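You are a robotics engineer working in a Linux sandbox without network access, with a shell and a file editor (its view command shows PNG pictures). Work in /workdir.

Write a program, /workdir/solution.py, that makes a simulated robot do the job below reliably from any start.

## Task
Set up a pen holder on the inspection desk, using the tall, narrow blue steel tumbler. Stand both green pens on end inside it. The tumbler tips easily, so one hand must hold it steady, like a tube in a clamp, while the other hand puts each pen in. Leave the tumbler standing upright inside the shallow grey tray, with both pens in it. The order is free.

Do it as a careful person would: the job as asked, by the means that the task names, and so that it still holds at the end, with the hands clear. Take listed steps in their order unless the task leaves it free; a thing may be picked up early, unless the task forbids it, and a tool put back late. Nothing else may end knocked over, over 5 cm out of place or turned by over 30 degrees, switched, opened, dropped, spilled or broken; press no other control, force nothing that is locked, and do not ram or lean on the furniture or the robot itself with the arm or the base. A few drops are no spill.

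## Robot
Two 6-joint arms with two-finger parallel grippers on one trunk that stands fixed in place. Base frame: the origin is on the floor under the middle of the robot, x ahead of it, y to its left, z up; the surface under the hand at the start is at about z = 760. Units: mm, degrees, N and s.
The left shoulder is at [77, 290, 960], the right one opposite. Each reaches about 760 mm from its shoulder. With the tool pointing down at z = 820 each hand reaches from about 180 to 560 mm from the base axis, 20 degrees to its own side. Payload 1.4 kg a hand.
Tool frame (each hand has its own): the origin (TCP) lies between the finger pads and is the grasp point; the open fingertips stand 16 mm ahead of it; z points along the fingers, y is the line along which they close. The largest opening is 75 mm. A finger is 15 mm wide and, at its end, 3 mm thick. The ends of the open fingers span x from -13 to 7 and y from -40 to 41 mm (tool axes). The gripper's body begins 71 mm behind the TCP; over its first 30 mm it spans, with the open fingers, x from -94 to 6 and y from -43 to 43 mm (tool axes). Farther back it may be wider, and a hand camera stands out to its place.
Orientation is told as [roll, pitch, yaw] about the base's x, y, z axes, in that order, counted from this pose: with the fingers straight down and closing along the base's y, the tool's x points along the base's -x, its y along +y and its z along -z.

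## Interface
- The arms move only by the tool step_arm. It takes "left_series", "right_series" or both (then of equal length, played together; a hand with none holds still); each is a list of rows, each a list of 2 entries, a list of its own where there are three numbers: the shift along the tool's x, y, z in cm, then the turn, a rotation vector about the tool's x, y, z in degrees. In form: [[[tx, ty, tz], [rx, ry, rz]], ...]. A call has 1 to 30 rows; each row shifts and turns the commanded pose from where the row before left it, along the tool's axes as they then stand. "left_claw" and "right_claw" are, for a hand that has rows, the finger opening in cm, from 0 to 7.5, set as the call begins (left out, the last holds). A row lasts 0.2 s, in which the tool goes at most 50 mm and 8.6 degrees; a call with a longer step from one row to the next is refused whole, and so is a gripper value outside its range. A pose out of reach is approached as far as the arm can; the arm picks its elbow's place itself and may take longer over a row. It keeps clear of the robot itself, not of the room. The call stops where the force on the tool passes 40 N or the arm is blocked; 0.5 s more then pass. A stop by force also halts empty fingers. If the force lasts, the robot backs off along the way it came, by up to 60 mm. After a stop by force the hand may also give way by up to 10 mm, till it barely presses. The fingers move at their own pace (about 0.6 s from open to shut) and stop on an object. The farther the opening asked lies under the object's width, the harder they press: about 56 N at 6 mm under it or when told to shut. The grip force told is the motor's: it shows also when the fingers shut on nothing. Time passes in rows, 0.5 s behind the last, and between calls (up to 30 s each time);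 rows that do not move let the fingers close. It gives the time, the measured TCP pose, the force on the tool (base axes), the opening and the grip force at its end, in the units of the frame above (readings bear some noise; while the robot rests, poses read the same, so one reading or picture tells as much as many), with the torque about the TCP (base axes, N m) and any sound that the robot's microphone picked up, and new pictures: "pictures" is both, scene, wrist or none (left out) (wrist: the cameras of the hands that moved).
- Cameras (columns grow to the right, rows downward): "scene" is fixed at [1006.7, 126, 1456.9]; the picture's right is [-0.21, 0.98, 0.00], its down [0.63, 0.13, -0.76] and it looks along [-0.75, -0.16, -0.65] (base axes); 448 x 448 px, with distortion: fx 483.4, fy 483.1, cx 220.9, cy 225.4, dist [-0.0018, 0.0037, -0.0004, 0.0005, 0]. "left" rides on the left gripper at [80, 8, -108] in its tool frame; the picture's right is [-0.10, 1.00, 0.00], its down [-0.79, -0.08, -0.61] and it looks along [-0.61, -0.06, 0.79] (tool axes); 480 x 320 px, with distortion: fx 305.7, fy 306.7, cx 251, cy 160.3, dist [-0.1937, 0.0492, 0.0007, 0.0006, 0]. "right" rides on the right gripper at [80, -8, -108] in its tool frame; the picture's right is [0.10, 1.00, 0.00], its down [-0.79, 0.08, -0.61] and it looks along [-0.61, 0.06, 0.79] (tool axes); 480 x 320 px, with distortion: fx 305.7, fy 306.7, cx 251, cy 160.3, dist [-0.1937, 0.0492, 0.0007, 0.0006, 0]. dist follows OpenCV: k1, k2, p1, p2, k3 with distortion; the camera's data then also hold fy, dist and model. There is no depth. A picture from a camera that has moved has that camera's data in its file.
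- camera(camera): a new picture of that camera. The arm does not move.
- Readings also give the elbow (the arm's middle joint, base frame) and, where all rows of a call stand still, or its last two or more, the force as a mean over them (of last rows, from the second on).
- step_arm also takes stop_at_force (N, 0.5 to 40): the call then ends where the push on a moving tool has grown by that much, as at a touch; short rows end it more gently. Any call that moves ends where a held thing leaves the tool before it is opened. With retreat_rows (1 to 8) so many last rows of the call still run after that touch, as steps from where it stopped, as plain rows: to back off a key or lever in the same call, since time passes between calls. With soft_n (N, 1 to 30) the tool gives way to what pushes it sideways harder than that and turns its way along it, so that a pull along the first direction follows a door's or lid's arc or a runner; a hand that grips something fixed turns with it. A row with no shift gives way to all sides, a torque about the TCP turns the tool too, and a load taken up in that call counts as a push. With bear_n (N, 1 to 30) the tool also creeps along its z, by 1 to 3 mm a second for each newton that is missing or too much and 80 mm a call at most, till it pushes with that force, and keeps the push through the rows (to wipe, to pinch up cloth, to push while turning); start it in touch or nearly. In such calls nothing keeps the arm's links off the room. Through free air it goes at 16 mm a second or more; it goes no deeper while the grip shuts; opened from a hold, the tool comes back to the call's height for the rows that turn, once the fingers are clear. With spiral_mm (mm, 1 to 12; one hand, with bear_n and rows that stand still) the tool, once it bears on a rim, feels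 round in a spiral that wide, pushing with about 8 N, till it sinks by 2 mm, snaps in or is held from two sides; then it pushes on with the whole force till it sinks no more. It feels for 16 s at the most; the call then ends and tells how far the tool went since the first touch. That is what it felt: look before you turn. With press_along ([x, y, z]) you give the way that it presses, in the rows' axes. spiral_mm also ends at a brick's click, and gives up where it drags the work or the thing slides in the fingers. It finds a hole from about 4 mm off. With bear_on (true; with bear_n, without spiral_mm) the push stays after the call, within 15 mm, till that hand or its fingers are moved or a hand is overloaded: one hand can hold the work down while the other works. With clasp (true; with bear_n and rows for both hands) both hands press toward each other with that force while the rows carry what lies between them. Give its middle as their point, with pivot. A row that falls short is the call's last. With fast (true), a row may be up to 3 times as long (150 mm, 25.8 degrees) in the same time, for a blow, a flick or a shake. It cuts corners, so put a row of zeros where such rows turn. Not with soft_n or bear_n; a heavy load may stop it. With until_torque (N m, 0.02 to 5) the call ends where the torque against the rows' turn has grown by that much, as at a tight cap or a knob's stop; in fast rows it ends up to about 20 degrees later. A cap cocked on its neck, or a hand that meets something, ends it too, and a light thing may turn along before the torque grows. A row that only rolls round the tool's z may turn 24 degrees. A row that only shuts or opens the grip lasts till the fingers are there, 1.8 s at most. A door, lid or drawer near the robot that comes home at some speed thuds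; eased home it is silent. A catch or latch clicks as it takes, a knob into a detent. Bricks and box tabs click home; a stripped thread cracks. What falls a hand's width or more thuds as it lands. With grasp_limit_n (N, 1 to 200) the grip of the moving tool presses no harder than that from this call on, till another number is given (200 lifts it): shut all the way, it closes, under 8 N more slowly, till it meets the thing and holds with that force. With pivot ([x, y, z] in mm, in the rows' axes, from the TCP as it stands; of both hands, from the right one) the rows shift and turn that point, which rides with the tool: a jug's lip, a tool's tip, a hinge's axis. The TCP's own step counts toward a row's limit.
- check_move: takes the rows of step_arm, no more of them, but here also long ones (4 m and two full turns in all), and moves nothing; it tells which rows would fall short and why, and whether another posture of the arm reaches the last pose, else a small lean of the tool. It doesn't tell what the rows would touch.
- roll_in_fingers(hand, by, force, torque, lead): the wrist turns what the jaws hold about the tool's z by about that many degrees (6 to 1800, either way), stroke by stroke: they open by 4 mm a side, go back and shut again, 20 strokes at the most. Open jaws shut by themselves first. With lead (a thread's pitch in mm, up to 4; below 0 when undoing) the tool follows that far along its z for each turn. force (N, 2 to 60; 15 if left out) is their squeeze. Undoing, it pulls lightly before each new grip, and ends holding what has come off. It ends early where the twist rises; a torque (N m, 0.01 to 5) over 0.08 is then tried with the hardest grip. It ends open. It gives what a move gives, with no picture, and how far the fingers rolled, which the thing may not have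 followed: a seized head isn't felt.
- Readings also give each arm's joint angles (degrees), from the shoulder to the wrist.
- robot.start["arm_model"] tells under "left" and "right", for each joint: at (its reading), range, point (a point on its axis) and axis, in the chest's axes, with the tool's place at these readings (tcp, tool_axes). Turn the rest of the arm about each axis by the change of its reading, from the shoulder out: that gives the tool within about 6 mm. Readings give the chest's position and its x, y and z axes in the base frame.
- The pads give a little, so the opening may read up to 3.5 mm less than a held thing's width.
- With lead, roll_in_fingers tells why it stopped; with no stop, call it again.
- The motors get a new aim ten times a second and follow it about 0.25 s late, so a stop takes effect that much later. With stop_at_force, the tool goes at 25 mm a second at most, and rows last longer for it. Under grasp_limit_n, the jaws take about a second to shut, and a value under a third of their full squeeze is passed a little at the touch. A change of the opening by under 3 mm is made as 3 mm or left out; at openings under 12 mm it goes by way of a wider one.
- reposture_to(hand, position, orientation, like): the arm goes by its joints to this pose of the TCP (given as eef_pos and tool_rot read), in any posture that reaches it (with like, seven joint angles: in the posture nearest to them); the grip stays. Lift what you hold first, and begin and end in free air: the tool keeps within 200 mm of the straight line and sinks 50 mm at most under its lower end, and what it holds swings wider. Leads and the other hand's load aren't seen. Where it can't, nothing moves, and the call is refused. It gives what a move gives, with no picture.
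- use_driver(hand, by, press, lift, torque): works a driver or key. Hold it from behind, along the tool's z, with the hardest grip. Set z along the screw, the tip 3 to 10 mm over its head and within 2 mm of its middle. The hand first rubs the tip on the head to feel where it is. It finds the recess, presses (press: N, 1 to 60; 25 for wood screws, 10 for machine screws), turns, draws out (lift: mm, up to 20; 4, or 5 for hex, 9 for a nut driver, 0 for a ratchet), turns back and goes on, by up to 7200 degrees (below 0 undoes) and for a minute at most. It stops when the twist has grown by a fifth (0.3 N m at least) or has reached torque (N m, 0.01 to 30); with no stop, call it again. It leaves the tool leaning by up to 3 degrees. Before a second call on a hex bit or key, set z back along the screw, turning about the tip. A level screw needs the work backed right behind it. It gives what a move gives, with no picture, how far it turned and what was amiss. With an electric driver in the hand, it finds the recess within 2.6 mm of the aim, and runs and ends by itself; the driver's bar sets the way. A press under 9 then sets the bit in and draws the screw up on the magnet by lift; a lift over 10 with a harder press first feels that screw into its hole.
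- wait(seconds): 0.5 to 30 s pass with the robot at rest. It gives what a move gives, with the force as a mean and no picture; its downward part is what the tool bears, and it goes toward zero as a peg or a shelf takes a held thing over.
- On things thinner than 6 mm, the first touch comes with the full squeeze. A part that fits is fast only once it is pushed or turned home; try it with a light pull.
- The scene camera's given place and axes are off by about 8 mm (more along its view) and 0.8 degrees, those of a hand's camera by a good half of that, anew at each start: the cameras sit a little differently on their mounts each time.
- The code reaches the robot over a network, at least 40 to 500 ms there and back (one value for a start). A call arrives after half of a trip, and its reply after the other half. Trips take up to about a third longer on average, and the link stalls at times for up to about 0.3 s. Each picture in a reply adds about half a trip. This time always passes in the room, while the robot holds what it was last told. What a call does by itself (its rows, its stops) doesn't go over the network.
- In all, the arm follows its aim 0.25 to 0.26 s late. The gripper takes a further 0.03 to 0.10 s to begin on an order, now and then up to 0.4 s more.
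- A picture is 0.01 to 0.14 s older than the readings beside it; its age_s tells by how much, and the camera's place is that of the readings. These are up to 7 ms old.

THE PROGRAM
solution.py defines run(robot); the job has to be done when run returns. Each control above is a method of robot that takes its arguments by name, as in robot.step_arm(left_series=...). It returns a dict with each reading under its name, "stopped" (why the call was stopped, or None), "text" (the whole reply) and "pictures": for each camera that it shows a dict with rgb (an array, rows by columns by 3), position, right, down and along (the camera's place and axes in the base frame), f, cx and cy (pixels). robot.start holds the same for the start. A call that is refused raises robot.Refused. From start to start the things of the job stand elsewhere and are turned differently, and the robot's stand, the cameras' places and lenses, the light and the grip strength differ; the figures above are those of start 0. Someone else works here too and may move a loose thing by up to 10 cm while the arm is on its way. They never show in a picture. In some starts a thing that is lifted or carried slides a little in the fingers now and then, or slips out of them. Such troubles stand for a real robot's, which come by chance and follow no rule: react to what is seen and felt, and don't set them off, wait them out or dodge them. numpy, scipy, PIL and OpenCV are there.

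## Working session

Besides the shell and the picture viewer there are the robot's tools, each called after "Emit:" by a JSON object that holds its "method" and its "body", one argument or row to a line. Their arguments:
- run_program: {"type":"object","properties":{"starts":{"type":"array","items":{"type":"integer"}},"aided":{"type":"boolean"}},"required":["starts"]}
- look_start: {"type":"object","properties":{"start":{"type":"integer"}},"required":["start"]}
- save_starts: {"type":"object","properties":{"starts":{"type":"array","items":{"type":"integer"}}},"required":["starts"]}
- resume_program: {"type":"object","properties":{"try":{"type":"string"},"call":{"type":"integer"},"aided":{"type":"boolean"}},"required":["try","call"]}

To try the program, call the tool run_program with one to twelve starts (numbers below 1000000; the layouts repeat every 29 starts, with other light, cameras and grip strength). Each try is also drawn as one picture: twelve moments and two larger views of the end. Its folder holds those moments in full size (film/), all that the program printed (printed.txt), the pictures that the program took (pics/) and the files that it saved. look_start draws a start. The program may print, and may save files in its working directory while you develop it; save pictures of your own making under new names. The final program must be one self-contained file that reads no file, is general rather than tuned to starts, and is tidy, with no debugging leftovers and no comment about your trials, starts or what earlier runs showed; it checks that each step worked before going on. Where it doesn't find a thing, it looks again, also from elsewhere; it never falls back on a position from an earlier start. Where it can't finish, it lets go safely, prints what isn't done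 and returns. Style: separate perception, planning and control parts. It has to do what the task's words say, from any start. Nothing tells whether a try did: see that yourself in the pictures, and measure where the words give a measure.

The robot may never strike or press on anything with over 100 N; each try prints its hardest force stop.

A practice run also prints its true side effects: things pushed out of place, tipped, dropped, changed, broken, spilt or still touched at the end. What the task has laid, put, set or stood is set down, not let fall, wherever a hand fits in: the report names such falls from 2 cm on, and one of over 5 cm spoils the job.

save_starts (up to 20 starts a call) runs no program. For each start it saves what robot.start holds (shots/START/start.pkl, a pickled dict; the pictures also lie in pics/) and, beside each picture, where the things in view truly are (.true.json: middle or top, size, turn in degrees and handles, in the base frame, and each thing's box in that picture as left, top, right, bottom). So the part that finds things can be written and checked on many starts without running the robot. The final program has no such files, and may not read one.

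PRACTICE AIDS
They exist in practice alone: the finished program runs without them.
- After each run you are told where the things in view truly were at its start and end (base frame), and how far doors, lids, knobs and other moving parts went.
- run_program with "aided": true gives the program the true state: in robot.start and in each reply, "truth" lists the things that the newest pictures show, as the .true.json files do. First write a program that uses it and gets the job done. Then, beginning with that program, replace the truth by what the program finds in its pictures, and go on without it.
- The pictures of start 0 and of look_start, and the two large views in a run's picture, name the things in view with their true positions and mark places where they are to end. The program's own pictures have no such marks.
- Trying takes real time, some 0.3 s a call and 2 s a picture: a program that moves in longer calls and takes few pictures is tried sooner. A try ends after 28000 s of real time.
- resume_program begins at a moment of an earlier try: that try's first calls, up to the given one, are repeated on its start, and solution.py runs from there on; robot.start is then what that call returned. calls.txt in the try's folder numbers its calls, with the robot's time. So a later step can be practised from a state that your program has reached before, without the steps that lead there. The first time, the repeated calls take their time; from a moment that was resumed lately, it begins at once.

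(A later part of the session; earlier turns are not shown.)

```bash
cd /workdir; cat src/a_geometry.py src/b_perception.py
```

```text
"""Stand both green pens in the blue tumbler and leave the tumbler upright in the grey tray.

Units are mm, degrees and N. A pose is a 4 x 4 matrix, in the base frame unless said otherwise.
"""
from collections import namedtuple
from contextlib import suppress
from copy import copy

import cv2
import numpy as np
from numpy.linalg import inv, norm
from scipy.linalg import block_diag
from scipy.spatial.transform import Rotation

HANDS = ("left", "right")
PENS = ("pen 1", "pen 2")
DESK = 760.0
X, Y, Z = range(3)


# ======================================================================================
# Geometry
# ======================================================================================

def shift(x=0.0, y=0.0, z=0.0):
    offset = np.stack(np.broadcast_arrays(x, y, z), -1)
    pose = np.tile(np.eye(4), offset.shape[:-1] + (1, 1))
    pose[..., :3, 3] = offset
    return pose


def turn(axis, degrees):
    angle = np.radians(degrees)
    pose = np.tile(np.eye(4), np.shape(angle) + (1, 1))
    i, j = (axis + 1) % 3, (axis + 2) % 3
    pose[..., i, i] = pose[..., j, j] = np.cos(angle)
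    pose[..., j, i] = np.sin(angle)
    pose[..., i, j] = -np.sin(angle)
    return pose


def position(pose):
    return pose[..., :3, 3]


def heading(pose, axis=X):
    return np.degrees(np.arctan2(pose[..., Y, axis], pose[..., X, axis]))


def lean(pose):
    """Angle between the pose's z axis and the vertical."""
    return np.degrees(np.arccos(np.clip(pose[..., Z, Z], -1, 1)))


def nudge(pose, change):
    """Shift a pose by change[:3] and turn it about its own origin by the rotation vector change[3:]."""
    change = np.asarray(change, float)
    moved = pose.copy()
    moved[:3, :3] = cv2.Rodrigues(np.radians(change[3:]))[0] @ pose[:3, :3]
    moved[:3, 3] += change[:3]
    return moved


def difference(pose, origin):
    """The change that nudges origin to pose."""
    rotation = pose[..., :3, :3] @ np.swapaxes(origin[..., :3, :3], -1, -2)
    return np.concatenate([position(pose) - position(origin),
                           np.degrees(Rotation.from_matrix(rotation).as_rotvec())], -1)


def transform(pose, points):
    return np.asarray(points, float) @ np.swapaxes(pose[..., :3, :3], -1, -2) + pose[..., None, :3, 3]


def unit(vectors):
    return vectors / (norm(vectors, axis=-1, keepdims=True) + 1e-12)


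def grid(*ranges):
    """All combinations of the given values, one flat array for each range."""
    return [axis.ravel() for axis in np.meshgrid(*ranges, indexing="ij")]


FINGERS_AHEAD = turn(Y, 90)


def facing(azimuth, dip):
    """Tool orientation with the fingers towards azimuth, dip below the horizon, and the camera underneath."""
    return turn(Z, azimuth) @ turn(Y, dip) @ FINGERS_AHEAD


class Arm:
    """Kinematics of one arm; all methods take single values or stacks of them."""

    LIMITS = np.array([[-148, 173], [-88, 118], [2, 175], [-88, 88], [2, 178], [-118, 118]], float)
    OFFSET, UPPER, FORE, FORE_RISE, WRIST = 20.0, 264.0, 245.0, 60.0, 74.0
    TCP = shift(44, 0, 166.3)

    def __init__(self, hand, chest):
        self.side = 1 if hand == "right" else -1
        self.base = np.asarray(chest, float) + [60, -300 * self.side, 0]

    def links(self, joints):
        """Poses of the shoulder, the elbow, the forearm's end, the wrist and the tool."""
        q = np.moveaxis(np.asarray(joints, float), -1, 0)
        shoulder = shift(*self.base) @ turn(Z, self.side * q[0]) @ shift(self.OFFSET) @ turn(Y, q[1])
        elbow = shoulder @ shift(z=self.UPPER) @ turn(Y, q[2] - 90)
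        forearm = elbow @ shift(self.FORE, 0, self.FORE_RISE) @ turn(Y, q[3])
        wrist = forearm @ shift(self.WRIST)
        tool = wrist @ turn(Z, self.side * (90 - q[4])) @ turn(X, self.side * q[5]) @ FINGERS_AHEAD @ self.TCP
        return shoulder, elbow, forearm, wrist, tool

    def tool(self, joints):
        return self.links(joints)[-1]

    def joints(self, tool):
        """Joint angles that reach the tool pose; NaN where it is too far away."""
        wrist = tool @ inv(FINGERS_AHEAD @ self.TCP)
        x, y, z = np.moveaxis(position(wrist) - self.base, -1, 0)
        swing = np.degrees(np.arctan2(y, x))
        local = turn(Z, -swing) @ wrist
        pitch = np.arctan2(-local[..., Z, X], local[..., X, X])
        yaw = np.degrees(np.arcsin(np.clip(local[..., Y, X], -1, 1)))
        roll = np.degrees(np.arctan2(-local[..., Y, Z], local[..., Y, Y]))
        out = np.hypot(x, y) - self.OFFSET - self.WRIST * np.cos(pitch)
        up = z + self.WRIST * np.sin(pitch)
        a, b = self.UPPER, np.hypot(self.FORE, self.FORE_RISE)
        cosine = (out ** 2 + up ** 2 - a * a - b * b) / (2 * a * b)
        bend = np.arccos(np.where(abs(cosine) < 1, cosine, np.nan))
        lift = np.degrees(np.arctan2(out, up) - np.arctan2(b * np.sin(bend), a + b * np.cos(bend)))
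        elbow = np.degrees(bend + np.arctan2(self.FORE_RISE, self.FORE))
        return np.stack([self.side * swing, lift, elbow, np.degrees(pitch) - lift - elbow + 90,
                         90 - self.side * yaw, self.side * roll], -1)

    def slack(self, joints):
        """Degrees left to the nearest joint limit or to the stretched elbow; negative where out of reach."""
        room = np.minimum(joints - self.LIMITS[:, 0], self.LIMITS[:, 1] - joints).min(-1)
        return np.nan_to_num(np.minimum(room, (joints[..., 2] - 30) / 2), nan=-99)

    def jacobian(self, joints):
        return difference(self.tool(joints + 0.01 * np.eye(6)), self.tool(joints)).T / 0.01

    def spheres(self, joints, opening):
        """Centres and radii of spheres that cover the arm and its hand."""
        _, elbow, forearm, wrist, tool = self.links(joints)
        hand = hand_spheres(opening)
        parts = [(tool, hand),
                 (wrist, np.array([[0, 0, 0, 42], [0, 0, 55, 42]])),
                 (forearm, np.array([[0, 0, 0, 52]])),
                 (elbow, np.array([[0, 0, 0, 55], [55, 0, 55, 50], [120, 0, 60, 40], [185, 0, 60, 40],
                                   [-20, 0, -70, 40]]))]
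        return (np.concatenate([transform(pose, balls[:, :3]) for pose, balls in parts], -2),
                np.concatenate([balls[:, 3] for _, balls in parts]))


# Sections through a wedge-shaped finger: tool z, thickness, tool x of the sloping edge.
FINGER = np.array([[16, 2.8, -3], [5, 4.7, -15.8], [-5, 6.3, -24.5], [-15, 9, -32.5], [-30, 15.5, -44.9],
                   [-42, 20.4, -60], [-53, 24, -79], [-62, 25, -94]])
FINGER_EDGE = 6.5
HAND_CAMERA = np.array([80, 0, -108.0])
FINGERTIP_SPHERES = 16


def hand_spheres(opening):
    """Rows of x, y, z and radius in the tool frame; the first FINGERTIP_SPHERES mark the fingers' ends."""
    fingers = [[x, side * (opening / 2 + thickness), z, 0]
               for z, thickness, slope in FINGER for x in (FINGER_EDGE, slope) for side in (-1, 1)]
    body = [[x, y, -84, 15] for x in (-79, -44, -9) for y in (-48, -16, 16, 48)]
    rest = [[*HAND_CAMERA, 22], [45, 0, -115, 14], [10, 0, -122, 14], [-44, 0, -125, 40]]
    return np.array(fingers + body + rest, float)


# ======================================================================================
# Perception
# ======================================================================================

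def sample(image, pixels):
    pixels = np.asarray(pixels, np.float32)
    flat = pixels.reshape(len(pixels), -1, 2)
    values = cv2.remap(image, flat[..., 0], flat[..., 1], cv2.INTER_LINEAR, borderMode=cv2.BORDER_REPLICATE)
    return values.reshape(pixels.shape[:-1] + image.shape[2:])


def estimate(misfit, mean, cov, start=None, scale=1.0, worth=1.0, rounds=4):
    """Robust least squares on misfit (in pixels) under a Gaussian prior; gives the new mean and covariance."""
    x = mean.copy() if start is None else start.copy()
    identity = np.eye(len(x))
    for _ in range(rounds):
        errors = misfit(x)
        slope = np.stack([misfit(x + 0.01 * step) - errors for step in identity], -1) / 0.01
        weighted = slope.T * worth / (scale ** 2 + errors ** 2)
        gain = cov @ inv(identity + weighted @ slope @ cov)
        x = mean + gain @ weighted @ (slope @ (x - mean) - errors)
    return x, (gain + gain.T) / 2


class Picture:
    """One camera picture with its lens, its colour features and a map of what the robot hides in it."""

    def __init__(self, data):
        self.focal = np.array([data["f"], data.get("fy", data["f"])])
        self.centre = np.array([data["cx"], data["cy"]])
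        self.distortion = np.array(data.get("dist", np.zeros(4)))[:4]
        self.pose = shift(*data["position"])
        axes = np.array([data["right"], data["down"], data["along"]]).T
        self.pose[:3, :3] = Rotation.from_matrix(axes).as_matrix()
        smooth = cv2.GaussianBlur(data["rgb"].astype(np.float32), (0, 0), 0.7)
        red, green, blue = np.moveaxis(smooth, -1, 0)
        self.colour = np.sqrt(smooth + 8)
        self.blue = (blue - red) / (blue + red + 20)
        self.green = (green - np.maximum(red, blue)) / (green + 20)
        self.bright = np.log(smooth.mean(-1) + 15)
        self.free_depth = np.full(red.shape, 1e4, np.float32)

    def pixels(self, points):
        """Where points in the camera frame appear."""
        flat = np.clip(points[..., :2] / np.maximum(points[..., 2:], 1), -1.5, 1.5)
        x, y = flat[..., 0], flat[..., 1]
        k1, k2, p1, p2 = self.distortion
        r2 = x * x + y * y
        radial = 1 + k1 * r2 + k2 * r2 * r2
        return np.stack([x * radial + 2 * p1 * x * y + p2 * (r2 + 2 * x * x),
                         y * radial + 2 * p2 * x * y + p1 * (r2 + 2 * y * y)], -1) * self.focal + self.centre

    def scale(self, pose):
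        """Pixels to the mm at a pose in the camera frame."""
        return self.focal[0] / norm(position(pose))

    def shows(self, points):
        """Whether points in the camera frame lie inside the picture and in front of all that hides things."""
        pixels = self.pixels(points)
        rows, columns = self.free_depth.shape
        inside = (pixels > 3).all(-1) & (pixels < [columns - 4, rows - 4]).all(-1) & (points[..., Z] > 20)
        u, v = np.moveaxis(np.clip(pixels, 0, [columns - 1, rows - 1]).round().astype(int), -1, 0)
        return inside & (points[..., Z] < self.free_depth[v, u])

    def values(self, feature, pose, points):
        """A feature at those points of a frame that the picture shows."""
        points = transform(pose, points)
        return sample(feature, self.pixels(points)[:, None])[self.shows(points), 0]

    def hide(self, points, depth):
        """Mark the convex hull of points in the camera frame as blocked from this depth on."""
        mask = np.zeros(self.free_depth.shape, np.uint8)
        cv2.fillConvexPoly(mask, cv2.convexHull(self.pixels(points).round().astype(np.int32)), 1)
        mask = cv2.dilate(mask, np.ones((7, 7), np.uint8)) > 0
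        self.free_depth[mask] = np.minimum(self.free_depth[mask], depth)

    def hide_spheres(self, centres, radii):
        """Mark spheres in the camera frame as blocked, with a margin for the corners of what they stand for."""
        depth = np.full_like(self.free_depth, np.inf)
        for k in np.argsort(-centres[:, Z]):
            if centres[k, Z] > 40:
                pixel = tuple(self.pixels(centres[k]).round().astype(int).tolist())
                size = int(max(1.35 * radii[k], 8) * self.focal[0] / centres[k, Z])
                cv2.circle(depth, pixel, size, float(centres[k, Z]), -1)
        self.free_depth = np.minimum(self.free_depth, depth)

    def hide_fingers(self, tool_in_camera, opening, lead):
        """Mark a hand's fingers as blocked, from lead mm in front of them on."""
        for side in (-1, 1):
            sections = [[[x, side * (opening / 2 + y), z] for x in (FINGER_EDGE, slope) for y in (0, thickness)]
                        for z, thickness, slope in FINGER]
            for near, far in zip(sections, sections[1:]):
                corners = transform(tool_in_camera, near + far)
                if corners[:, Z].min() > 20:
                    self.hide(corners, corners[:, Z].min() - lead)

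    def hide_own_hand(self, tool_in_camera, opening):
        self.hide_fingers(tool_in_camera, opening, np.inf)
        body = [[FINGER_EDGE, y, z] for y in np.linspace(-62, 62, 5) for z in (-62, -100)]
        self.hide(transform(tool_in_camera, body), 0)


class PlanView:
    """A picture's feature as seen from straight above on a level plane over the desk."""

    def __init__(self, picture, camera, feature, height, cell):
        self.cell = cell
        self.x, self.y = np.arange(150, 780, cell), np.arange(-620, 620, cell)
        points = np.stack(np.broadcast_arrays(self.x[:, None], self.y, height), -1)
        points = transform(inv(camera), points)
        self.seen = picture.shows(points)
        self.values = sample(feature, picture.pixels(points))


def peaks(score, count, apart):
    """Indices of the highest separate maxima of a map."""
    score = score.copy()
    for _ in range(count):
        i, j = np.unravel_index(np.argmax(score), score.shape)
        yield i, j
        score[max(i - apart, 0):i + apart + 1, max(j - apart, 0):j + apart + 1] = -np.inf


class Match(namedtuple("Match", "shape pose share points play pixels normals")):
    """A shape laid over a picture: its pose in the camera frame, the share of its visible outline that met an
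    edge there, those points of the outline with the play in each, and the edges."""

    @property
    def count(self):
        return len(self.points)

    def misfit(self, picture, pose, swell):
        """Pixels from each edge to the outline. Glints and blur make a shape seem to swell or shrink along its
        three axes; swell tells by how many times its play."""
        points = transform(pose, self.points)
        offsets = np.sum((picture.pixels(points) - self.pixels) * self.normals, -1)
        return offsets + self.play @ swell * picture.focal[0] / norm(points, axis=-1)

    def keeping(self, mask):
        return Match(self.shape, self.pose, self.share * mask.mean(), *[values[mask] for values in self[3:]])


def find_edges(picture, feature, points, outward, reach):
    """Search along the outline's normals for the steepest drop of a feature."""
    pixels = picture.pixels(points)
    normals = unit(picture.pixels(points + outward) - pixels)
    steps = np.arange(-reach - 3, reach + 3.1, 0.5)
    lines = pixels[:, None] + normals[:, None] * steps[:, None]
    values = sample(feature, lines)
    drop = (values[:, :-12] + values[:, 3:-9] - values[:, 9:-3] - values[:, 12:]) / 2
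    best = np.argmax(drop * (1 - 0.3 * abs(steps[6:-6]) / reach), 1)
    rows = np.arange(len(best))
    colours = sample(picture.colour, lines)
    window = best[:, None] + np.arange(1, 10)
    sharpness = norm(colours[:, 2:] - colours[:, :-2], axis=-1)[rows[:, None], window]
    weights = sharpness ** 4 * np.hanning(11)[1:-1] + 1e-9
    offsets = (weights * steps[window + 1]).sum(1) / weights.sum(1)
< truncated lines 330-479 >
...        if not 25 < high - low < 2 * cls.BARREL + 30 or width > min(70, length / 3):
                continue
            streak = shift(*centre, DESK + cls.RADIUS) @ turn(Z, np.degrees(np.arctan2(axes[Y, 1], axes[X, 1])))
            whole = high - low > 2 * cls.BARREL - 8
            middles = [(low + high) / 2] if whole else [low + cls.BARREL, high - cls.BARREL]
            found += [streak @ shift(middle) for middle in middles]
        return found

    @classmethod
    def merit(cls, picture, match):
        """Positive where the match is believable; higher is better."""
        green = cls.greenness(picture, match.pose, np.linspace(-36, 36, 16))
        if match.count < 12 or len(green) < 4 or np.percentile(green, 70) < 0.08:
            return -1
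        beyond = cls.greenness(picture, match.pose, [-58, -54, -50, 50, 54, 58])
        pale = np.mean(green < 0.25 * np.percentile(green, 70))
        return match.share - 0.7 - 0.06 * np.sum(beyond > 0.6 * np.median(green)) - 0.4 * pale

    @classmethod
    def greenness(cls, picture, pose, stations):
        """The strongest green across the pen at those stations along it that the picture shows."""
        across = unit(np.cross([1, 0, 0], position(inv(pose))))
        points = transform(pose, np.outer(stations, [1, 0, 0])[:, None] + np.outer([-3, -1, 1, 3], across))
        return sample(picture.green, picture.pixels(points)).max(1)[picture.shows(points).all(1)]

    @staticmethod
    def is_whole(match):
        return match.count > 20

    @classmethod
    def is_gone(cls, picture, pose):
        green = [cls.greenness(picture, pose @ shift(y=y), np.linspace(-36, 36, 16)) for y in (-8, 0, 8)]
        return len(green[1]) > 8 and all(np.mean(values > 0.06) < 0.3 for values in green if len(values))

    @classmethod
    def pointing(cls, picture, pose):
        """Evidence that the dark grip lies on the barrel's +x side, negative for the other side. It counts
        little unless both sides can be compared, since shadows and reflections are dark too."""
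        across = unit(np.cross([1, 0, 0], position(inv(pose))))
        evidence, shown, beside = 0, 1, cls.RADIUS + 0.5 + 4 / picture.scale(pose)
        for way in (-1, 1):
            axis = np.outer(way * np.linspace(cls.GRIP[0] + 10, cls.GRIP[1], 10), [1, 0, 0])
            points = transform(pose, axis[:, None] + np.outer([-beside, -3.5, -1.2, 1.2, 3.5, beside], across))
            values = sample(picture.bright, picture.pixels(points))
            dark = np.clip(values[:, ::5].min(1) - values[:, 1:5].min(1), 0, 0.3)
            seen = picture.shows(points)[:, 1:5].all(1)
            evidence += way * np.where(seen, dark - 0.1, 0).mean()
            shown = min(shown, seen.mean())
        return evidence * (picture.scale(pose) if shown > 0.5 else 0.25)


class Tray:
    """Frame: middle of the underside, x along the long side."""

    OUTER, INNER = np.array([100.0, 75.0]), np.array([82.5, 57.5])
    HEIGHT, FLOOR = 40.0, 8.0
    MIDDLE, REACH, CONTRAST, PLAY = 40.0, 7.0, 0.05, (0.4, 0.4, 0.4)
    REST, SPREAD = 0.0, (60, 60, 0.5, 0.1, 0.1, 30)

    @staticmethod
    def feature(picture):
        return picture.bright

    @classmethod
    def rectangle(cls, half):
        along, side = grid(np.linspace(-0.9, 0.9, 16), [-1, 1])
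        points = np.r_[np.c_[along, side], np.c_[side, along]] * half
        outward = np.r_[np.c_[0 * side, side, 0 * side], np.c_[side, 0 * side, 0 * side]]
        return np.c_[points, np.full(len(points), cls.HEIGHT)], outward

    @classmethod
    def outline(cls, eye):
        """The rim's inner edge, where the bright rim gives way to the shaded inside."""
        points, outward = cls.rectangle(cls.INNER)
        return points, -outward

    @classmethod
    def guesses(cls, picture, camera):
        """Poses at which all four sides of the rim are brighter than the inside next to them."""
        plan = PlanView(picture, camera, picture.bright, DESK + cls.HEIGHT, 3.0)
        slopes = np.gradient(cv2.GaussianBlur(plan.values, (0, 0), 1.0))
        strength = np.hypot(*slopes) + 0.03
        slopes = [np.where(plan.seen, slope / strength, 0).astype(np.float32) for slope in slopes]
        points, outward = cls.rectangle(cls.INNER)
        yaws, pad, scores = np.arange(0, 180, 4.0), 36, []
        rows, columns = plan.seen.shape
        for yaw in yaws:
            rotation = turn(Z, yaw)[:2, :2]
            cells = (points[:, :2] @ rotation.T / plan.cell).round().astype(int) + pad
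            sides = []
            for normal in np.unique(outward, axis=0):
                (nx, ny), (tx, ty) = rotation @ normal[:2], rotation @ normal[1::-1]
                rise = np.pad(nx * slopes[0] + ny * slopes[1] - abs(tx * slopes[0] + ty * slopes[1]) / 2, pad)
                sides.append(np.mean([rise[i:i + rows, j:j + columns]
                                      for i, j in cells[(outward == normal).all(1)]], 0))
            scores.append(np.sum(sides, 0) - np.max(sides, 0) / 2)
        score, best = np.max(scores, 0), np.argmax(scores, 0)
        return [shift(plan.x[i], plan.y[j], DESK) @ turn(Z, yaws[best[i, j]])
                for i, j in peaks(score, 3, 4) if score[i, j] > 0.5]

    @classmethod
    def merit(cls, picture, match):
        """Positive where the match is believable: seen from above, with an evenly grey rim and the same hue
        inside. Higher is better."""
        if match.count < 30 or unit(position(inv(match.pose)))[Z] < 0.4:
            return -1
        rim = cls.rectangle((cls.INNER + cls.OUTER) / 2)[0]
        inside = np.r_[cls.rectangle(0.3 * cls.INNER)[0], cls.rectangle(0.7 * cls.INNER)[0]]
        colours = []
        for points in (transform(match.pose, rim), transform(match.pose, inside)):
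            seen = picture.shows(points)
            if seen.sum() < 20:
                return -1
            colours.append(2 * np.log(sample(picture.colour, picture.pixels(points[seen])[:, None])[:, 0]))
        paint = np.median(colours[0], 0)
        offsets = [colour - paint for colour in colours]
        even = np.mean((np.ptp(offsets[0], axis=1) < 0.08) & (abs(offsets[0].mean(1)) < 0.35))
        same = np.mean(np.ptp(offsets[1], axis=1) < 0.16)
        return (min(match.share + 0.1, even, same) - 0.82) * match.count if np.ptp(paint) < 0.22 else -1

    @classmethod
    def is_whole(cls, match):
        sides = [np.sum(match.points[:, axis] == way * cls.INNER[axis]) for axis in (X, Y) for way in (-1, 1)]
        return match.share > 0.86 and sorted(sides)[1] > 6 and min(sides) > 2

    @staticmethod
    def is_gone(picture, pose):
        """Plain grey tells too little; the tray is only ever replaced by a sighting elsewhere."""
        return False


SHAPES = {"tumbler": Tumbler, "tray": Tray, **dict.fromkeys(PENS, Pen)}


def best_matches(picture, shape, camera, guesses, favour=1.0):
    """Believable matches from these guesses, best first and one for each place. The merit of the first guess
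    counts favour times."""
    matches = [fit_shape(picture, shape, inv(camera) @ guess) for guess in guesses]
    rated = [(shape.merit(picture, match) * (1 if k else favour), match)
             for k, match in enumerate(matches) if match is not None]
    kept = []
    for merit, match in sorted(rated, key=lambda pair: -pair[0]):
        if merit > 0 and not any(overlap(picture, match, other) for other in kept):
            kept.append(match)
    return kept


def overlap(picture, match, other):
    gaps = norm(match.pixels[:, None] - other.pixels, axis=-1).min(1)
    return np.mean(gaps < 2 + 5 * picture.scale(match.pose)) > 0.4


def finger_outline(opening):
    """Points on the fingers' edges in the tool frame, with normals and tangents."""
    z = np.arange(13, -42, -2.5)
    thickness, slope = (np.interp(-z, -FINGER[:, 0], FINGER[:, k]) for k in (1, 2))
    inner = opening / 2 - 0.1 + 1.9 * (15 - z) / 45
    points, normals, tangents = [], [], []
    for side in (-1, 1):
        outer_edge = np.c_[np.full(len(z), FINGER_EDGE), side * (opening / 2 + thickness), z]
        inner_edge = np.c_[slope, side * inner, z][z > -31]
        for edge, normal in ((outer_edge, side), (inner_edge, -side)):
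            points += list(edge)
            normals += [[0, normal, 0]] * len(edge)
            tangents += list(np.gradient(edge, axis=0))
        points += [[FINGER_EDGE, side * (opening / 2 + 1.5), FINGER[0, 0]]] * 5
        normals += [[0.7, 0, 0.7]] * 5
        tangents += [[0, 1, 0]] * 5
    return np.array(points), np.array(normals), np.array(tangents)


def calibrate_mount(picture, mount, opening):
    """Where a hand's camera really sits in the tool frame, from the fingers in its picture; the told mount
    where too little of their outline is found."""
    points, outward, tangents = finger_outline(opening)

    def project(pose, offsets=0):
        return picture.pixels(transform(inv(pose), points + offsets))

    def edges(pose):
        pixels = project(pose)
        normals = unit(project(pose, 0.1 * tangents) - pixels)[:, ::-1] * [1, -1]
        return pixels, normals * np.sign(np.sum(normals * (project(pose, outward) - pixels), -1, keepdims=True))

    trials = np.stack(grid(*[np.arange(-18, 18.1, 1.2)] * 3), -1)
    trials = trials[norm(trials, axis=1) < 20]
    slopes = np.dstack(np.gradient(cv2.GaussianBlur(picture.colour.sum(-1), (0, 0), 1.2))[::-1])
    rise = np.sum(sample(slopes, project(mount, -trials[:, None])) * edges(mount)[1], -1)
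    change = np.r_[trials[np.argmax(np.sqrt(np.clip(np.maximum(rise, -0.6 * rise), 0, 1)).sum(1))], 0, 0, 0]
    steps = np.arange(-6, 6.1, 0.5)
    between = (steps[3:] + steps[:-3]) / 2
    for reach in (3, 2, 1.5):
        pixels, normals = edges(nudge(mount, change))
        colours = sample(picture.colour, pixels[:, None] + normals[:, None] * steps[:, None])
        jump = colours[:, 3:] - colours[:, :-3]
        weights = (norm(jump, axis=-1) * np.where(jump.sum(-1) > 0, 1, 0.6)) ** 4 * np.exp(-(between / reach) ** 4)
        offsets = weights @ between / (weights.sum(1) + 1e-9)
        sharp = weights.max(1) > 0.3 ** 4

        def misfit(x):
            return (np.sum((project(nudge(mount, x)) - pixels) * normals, -1) - offsets)[sharp]

        change, _ = estimate(misfit, np.zeros(6), np.diag([64, 64, 64, 0.03, 0.03, 0.03]), change, scale=0.8)
    return nudge(mount, change) if np.sum(abs(misfit(change)) < 0.8) > len(points) / 2 else mount


class Belief:
    """One Gaussian over the poses of the things, the scene camera's error and the arms' joint errors.
    A thing that a hand carries is placed in that hand's tool frame."""

    NAMES = HANDS + ("scene", "tumbler", "tray") + PENS

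    def __init__(self, arms):
        self.arms = arms
        self.blocks = {name: slice(6 * k, 6 * k + 6) for k, name in enumerate(self.NAMES)}
        self.mean, self.cov = np.zeros(6 * len(self.NAMES)), np.zeros((6 * len(self.NAMES),) * 2)
        self.read_joints, self.anchors, self.carriers = {}, {}, {}
        self.loosen("scene", (7, 7, 8, 0.7, 0.7, 0.7))
        for hand in HANDS:
            self.loosen_joints(hand, 5, 2.8)

    def loosen(self, name, spread):
        self.cov[self.blocks[name], self.blocks[name]] += np.diag(spread) ** 2

    def loosen_joints(self, hand, mm, degrees):
        """Allow for further joint errors that put the tool off by this much in an ordinary posture."""
        factor = inv(self.arms[hand].jacobian(np.array([0, 15, 95, 60, 90, 0.0]))) * np.repeat([mm, degrees], 3)
        self.cov[self.blocks[hand], self.blocks[hand]] += factor @ factor.T

    def error(self, name, state=None):
        return (self.mean if state is None else state)[self.blocks[name]]

    def joints(self, hand, state=None):
        return self.read_joints[hand] + self.error(hand, state)

    def tool(self, hand, state=None):
        return self.arms[hand].tool(self.joints(hand, state))

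    def knows(self, name):
        return name in self.anchors

    def pose(self, name, state=None):
        if not self.knows(name):
            return None
        pose = nudge(self.anchors[name], self.error(name, state))
        return self.tool(self.carriers[name], state) @ pose if name in self.carriers else pose

    def grip(self, name):
        """Pose of a carried thing in the tool frame."""
        return nudge(self.anchors[name], self.error(name))

    def doubt(self, name, camera):
        """How many mm a thing may well lie to the side of where a camera is believed to see it."""
        def place(state):
            return position(inv(camera(state)) @ self.pose(name, state))

        here = place(self.mean)
        slope = np.cross([place(self.mean + step) - here for step in np.eye(len(self.mean))], unit(here))
        return np.sqrt(np.trace(slope.T @ self.cov @ slope))

    def put(self, name, pose, spread, carrier=None):
        """Start afresh on a thing, unrelated to all that was known."""
        self.forget(name)
        if carrier is not None:
            self.carriers[name], pose = carrier, inv(self.tool(carrier)) @ pose
        self.anchors[name] = pose
        block = self.blocks[name]
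        self.mean[block] = self.cov[block] = self.cov[:, block] = 0
        self.loosen(name, spread)

    def forget(self, name):
        self.anchors.pop(name, None)
        self.carriers.pop(name, None)

    def fuse(self, name, picture, camera, match, gate):
        """Take in a match of a thing; camera gives the camera's pose for a state. Refuses a match that
        surprises by more than gate."""
        noise = 0.8 + 0.4 * picture.scale(match.pose @ shift(z=match.shape.MIDDLE))

        def misfit(state):
            return match.misfit(picture, inv(camera(state)) @ self.pose(name, state), state[-3:]) / noise

        worth = min(1, 14 / match.count)
        prior, spread = np.r_[self.mean, 0, 0, 0], block_diag(self.cov, np.eye(3))
        rough, _ = estimate(misfit, prior, spread, scale=30, worth=900 * worth, rounds=2)
        mean, cov = estimate(misfit, prior, spread, rough, worth=worth, rounds=2)
        step = mean - prior
        surprise = step @ np.linalg.solve(spread + 1e-6 * np.eye(len(step)), step) + worth * np.sum(misfit(mean) ** 2)
        print(f"      fuse {name} share {match.share:.2f}/{match.count} surprise {surprise:.0f}", "REFUSED" * int(surprise > gate))  #dbg
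        if surprise > gate:
            return False
        self.mean, self.cov = mean[:-3], cov[:-3, :-3]
        return True

    def adopt(self, name, pose, picture, camera, match):
        """Begin anew on a thing at this pose, provided that a match bears it out."""
        before = dict(self.anchors), self.mean.copy(), self.cov.copy()
        self.put(name, pose, match.shape.SPREAD)
        print("      adopt", name, position(pose))  #dbg
        if self.fuse(name, picture, camera, match, 30):
            return True
        self.anchors, self.mean, self.cov = before
        return False
```

```bash
cd /workdir; sed -n 155,312p src/b_perception.py
```

```text
    sharpness = norm(colours[:, 2:] - colours[:, :-2], axis=-1)[rows[:, None], window]
    weights = sharpness ** 4 * np.hanning(11)[1:-1] + 1e-9
    offsets = (weights * steps[window + 1]).sum(1) / weights.sum(1)
    return pixels + normals * offsets[:, None], normals, drop[rows, best]


def fit_shape(picture, shape, guess):
    """Pull a shape's outline onto the picture's edges, from a guess of its pose in the camera frame."""
    middle = shift(z=shape.MIDDLE)
    size = picture.scale(guess @ middle)
    cov, change = np.diag(np.repeat([20.0, 4.0, 1.0], 3) ** 2), np.zeros(9)

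    def placed(x):
        return nudge(guess @ middle, x[:6]) @ inv(middle)

    def misfit(x):
        return match.misfit(picture, placed(x), x[6:])

    for reach in np.geomspace(np.clip(shape.REACH * size, 4, 35), 3, 5):
        pose = placed(change)
        points, outward = shape.outline(position(inv(pose)))
        seen = picture.shows(transform(pose, points))
        if seen.sum() < 8:
            return None
        points, outward = points[seen], outward[seen]
        pixels, normals, drop = find_edges(picture, shape.feature(picture), transform(pose, points),
                                           outward @ pose[:3, :3].T, reach)
        match = Match(shape, pose, 1.0, points, outward ** 2 * shape.PLAY, pixels, normals)
        match = match.keeping(drop > shape.CONTRAST)
        if match.count < 8:
            return None
        change, _ = estimate(misfit, np.zeros(9), cov, change, scale=max(reach / 4, 0.8), rounds=3)
    return match._replace(pose=placed(change)).keeping(abs(misfit(change)) < 1.2 + min(shape.PLAY) * size)


class Tumbler:
    """Frame: middle of the foot, z along the axis."""

    PROFILE = np.array([[0, 29.5], [2, 31.7], [7, 32.8], [80, 33.3], [150, 33.9], [163, 28.9], [180, 29]])
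    HEIGHT, RADIUS, MOUTH = 180.0, 34.0, 24.0
    AXIS = np.outer(np.linspace(10, 170, 17), [0, 0, 1])
    MIDDLE, REACH, CONTRAST, PLAY = 110.0, 16.0, 0.06, (0.4, 0.4, 0.4)
    REST, SPREAD = 0.0, (60, 60, 0.5, 0.1, 0.1, 0.1)
    CREEP, SLIP = (1.5, 0.4, 1.5, 0.7, 0.7, 0.7), (25, 4, 25, 4, 10, 5)
    SLIDES = np.array([shift(z=120 - drop) @ turn(Y, pivot) @ shift(z=-120)
                       for drop, pivot in zip(*grid([0, 20, 40, 55], [0, -10, 10]))])

    @staticmethod
    def feature(picture):
        return picture.blue

    @classmethod
    def outline(cls, eye):
        """Points of the silhouette as seen from eye, and their outward normals."""
        distance, bearing = np.hypot(eye[X], eye[Y]) + 1e-6, np.arctan2(eye[Y], eye[X])
        heights, radii = cls.PROFILE.T
        z = np.arange(3.5, cls.HEIGHT, 5)
        r = np.interp(z, heights, radii)
        taper = np.interp(z + 0.5, heights, radii) - np.interp(z - 0.5, heights, radii)
        cosine = (r + taper * (eye[Z] - z)) / distance
        z, r, taper, cosine = (np.tile(v[abs(cosine) < 1], 2) for v in (z, r, taper, cosine))
        angle = bearing + np.arccos(cosine) * np.repeat([-1, 1], len(z) // 2)
        ring, around = grid(np.arange(len(heights)), bearing + np.linspace(0, 2 * np.pi, 40, endpoint=False))
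        points = np.r_[np.c_[r * np.cos(angle), r * np.sin(angle), z],
                       np.c_[radii[ring] * np.cos(around), radii[ring] * np.sin(around), heights[ring]]]
        tangents = np.r_[np.c_[taper * np.cos(angle), taper * np.sin(angle), np.ones(len(z))],
                         np.c_[-np.sin(around), np.cos(around), 0 * around]]
        sight = unit(points - eye)
        along = np.geomspace(1, 200, 20)
        x, y, z = np.moveaxis(points[:, None] + sight[:, None] * np.r_[-along, along][:, None], -1, 0)
        inside = np.minimum(np.interp(z, heights, radii) - np.hypot(x, y), np.minimum(z, cls.HEIGHT - z))
        normals = unit(np.cross(sight, tangents))
        core = np.clip(points, [0, 0, 25], [0, 0, cls.HEIGHT - 25])
        normals *= np.sign(np.sum(normals * (points - core), -1, keepdims=True))
        grazing = inside.max(1) < 0.1
        return points[grazing], normals[grazing]

    @classmethod
    def guesses(cls, picture, camera):
        """Places on the desk where a standing tumbler would cover blue and have none beside it."""
        xs, ys = np.arange(200, 720, 8.0), np.arange(-450, 520, 8.0)
        feet = np.stack(np.broadcast_arrays(xs[:, None], ys, DESK), -1)
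        across = unit(np.cross(feet - position(camera), [0, 0, 1]))
        score = 0
        for height in np.linspace(10, cls.HEIGHT - 10, 7):
            points = feet[:, :, None] + across[:, :, None] * np.array([-47, -20, 0, 20, 47])[:, None] + [0, 0, height]
            points = transform(inv(camera), points)
            blue, seen = sample(picture.blue, picture.pixels(points)), picture.shows(points)
            step = blue[..., 1:4].min(-1) - (blue[..., 0] + blue[..., 4]) / 2
            score = score + np.where(seen[..., 2], np.clip(step, -0.1, 0.3), 0)
        return [shift(xs[i], ys[j], DESK) for i, j in peaks(score, 3, 4) if score[i, j] > 0.4]

    @classmethod
    def merit(cls, picture, match):
        """Positive where the match is believable; higher is better."""
        if match.count <= 25:
            return -1
        inside = match.pixels - match.normals * np.array([6, 14])[:, None, None] * picture.scale(match.pose)
        return (match.share - 0.62) * match.count if np.median(sample(picture.blue, inside)) > 0.22 else -1

    @staticmethod
    def is_whole(match):
        return match.share > 0.72 and match.count > 40

    @classmethod
    def is_gone(cls, picture, pose):
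        blue = picture.values(picture.blue, pose, cls.AXIS)
        return len(blue) > 3 and np.percentile(blue, 70) < 0.2


class Pen:
    """Frame: middle of the green barrel, x from the button towards the writing tip."""

    BUTTON, BARREL, GRIP, TIP, BALANCE = -50.5, 40.5, (44.0, 72.0), 91.5, 20.0
    RADIUS = 5.0
    AXIS = np.outer(np.linspace(BUTTON + 5, TIP - 5, 8), [1, 0, 0])
    MIDDLE, REACH, CONTRAST, PLAY = 0.0, 7.0, 0.04, (2.0, 0.7, 0.7)
    REST, SPREAD = RADIUS, (60, 60, 0.5, 0.1, 0.1, 30)
    CREEP, SLIP = (3, 0.3, 3, 0.5, 4, 0.5), (12, 1, 12, 1, 14, 1)
    SLIDES = np.array([shift(along - 35) @ turn(Y, pivot) @ shift(35)
                       for along, pivot in zip(*grid([0, -10, 10], [0, -9, 9, -18, 18, -27, 27]))])

    @staticmethod
    def feature(picture):
        return picture.green

    @classmethod
    def outline(cls, eye):
        """Points round the green barrel as seen from eye, and their outward normals."""
        across = unit(np.cross([1, 0, 0], eye))
        along, side = grid(np.linspace(5 - cls.BARREL, cls.BARREL - 5, 14), [-1, 1])
        flanks = np.outer(along, [1, 0, 0]) + np.outer(side * 4.7, across)
        end, offset = grid([-1, 1], [-1.5, -0.5, 0.5, 1.5])
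        ends = np.outer(end * cls.BARREL, [1, 0, 0]) + np.outer(offset, across) + 3 * unit(eye * [0, 1, 1])
        return np.r_[flanks, ends], np.r_[np.outer(side, across), np.outer(end, [1, 0, 0])]

    @classmethod
    def guesses(cls, picture, camera):
        """Poses that lay the barrel on a thin green streak; from either end of it where it is short."""
        plan = PlanView(picture, camera, picture.green, DESK + cls.RADIUS, 1.5)
        ridge = cv2.morphologyEx(cv2.blur(plan.values, (3, 3)), cv2.MORPH_TOPHAT, np.ones((19, 19), np.uint8))
        mask = ((ridge > 0.075) & (plan.values > 0.05) & plan.seen).astype(np.uint8)
        count, labels = cv2.connectedComponents(cv2.dilate(mask, np.ones((7, 7), np.uint8)))
        found = []
        for label in range(1, count):
            i, j = np.nonzero((labels == label) & (mask > 0))
            if len(i) < 35:
                continue
            points = np.c_[plan.x[i], plan.y[j]]
            centre = points.mean(0)
            (width, length), axes = np.linalg.eigh(np.cov(points.T))
            low, high = np.percentile((points - centre) @ axes[:, 1], [0.5, 99.5])
            if not 25 < high - low < 2 * cls.BARREL + 30 or width > min(70, length / 3):
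                continue
            streak = shift(*centre, DESK + cls.RADIUS) @ turn(Z, np.degrees(np.arctan2(axes[Y, 1], axes[X, 1])))
            whole = high - low > 2 * cls.BARREL - 8
            middles = [(low + high) / 2] if whole else [low + cls.BARREL, high - cls.BARREL]
            found += [streak @ shift(middle) for middle in middles]
```

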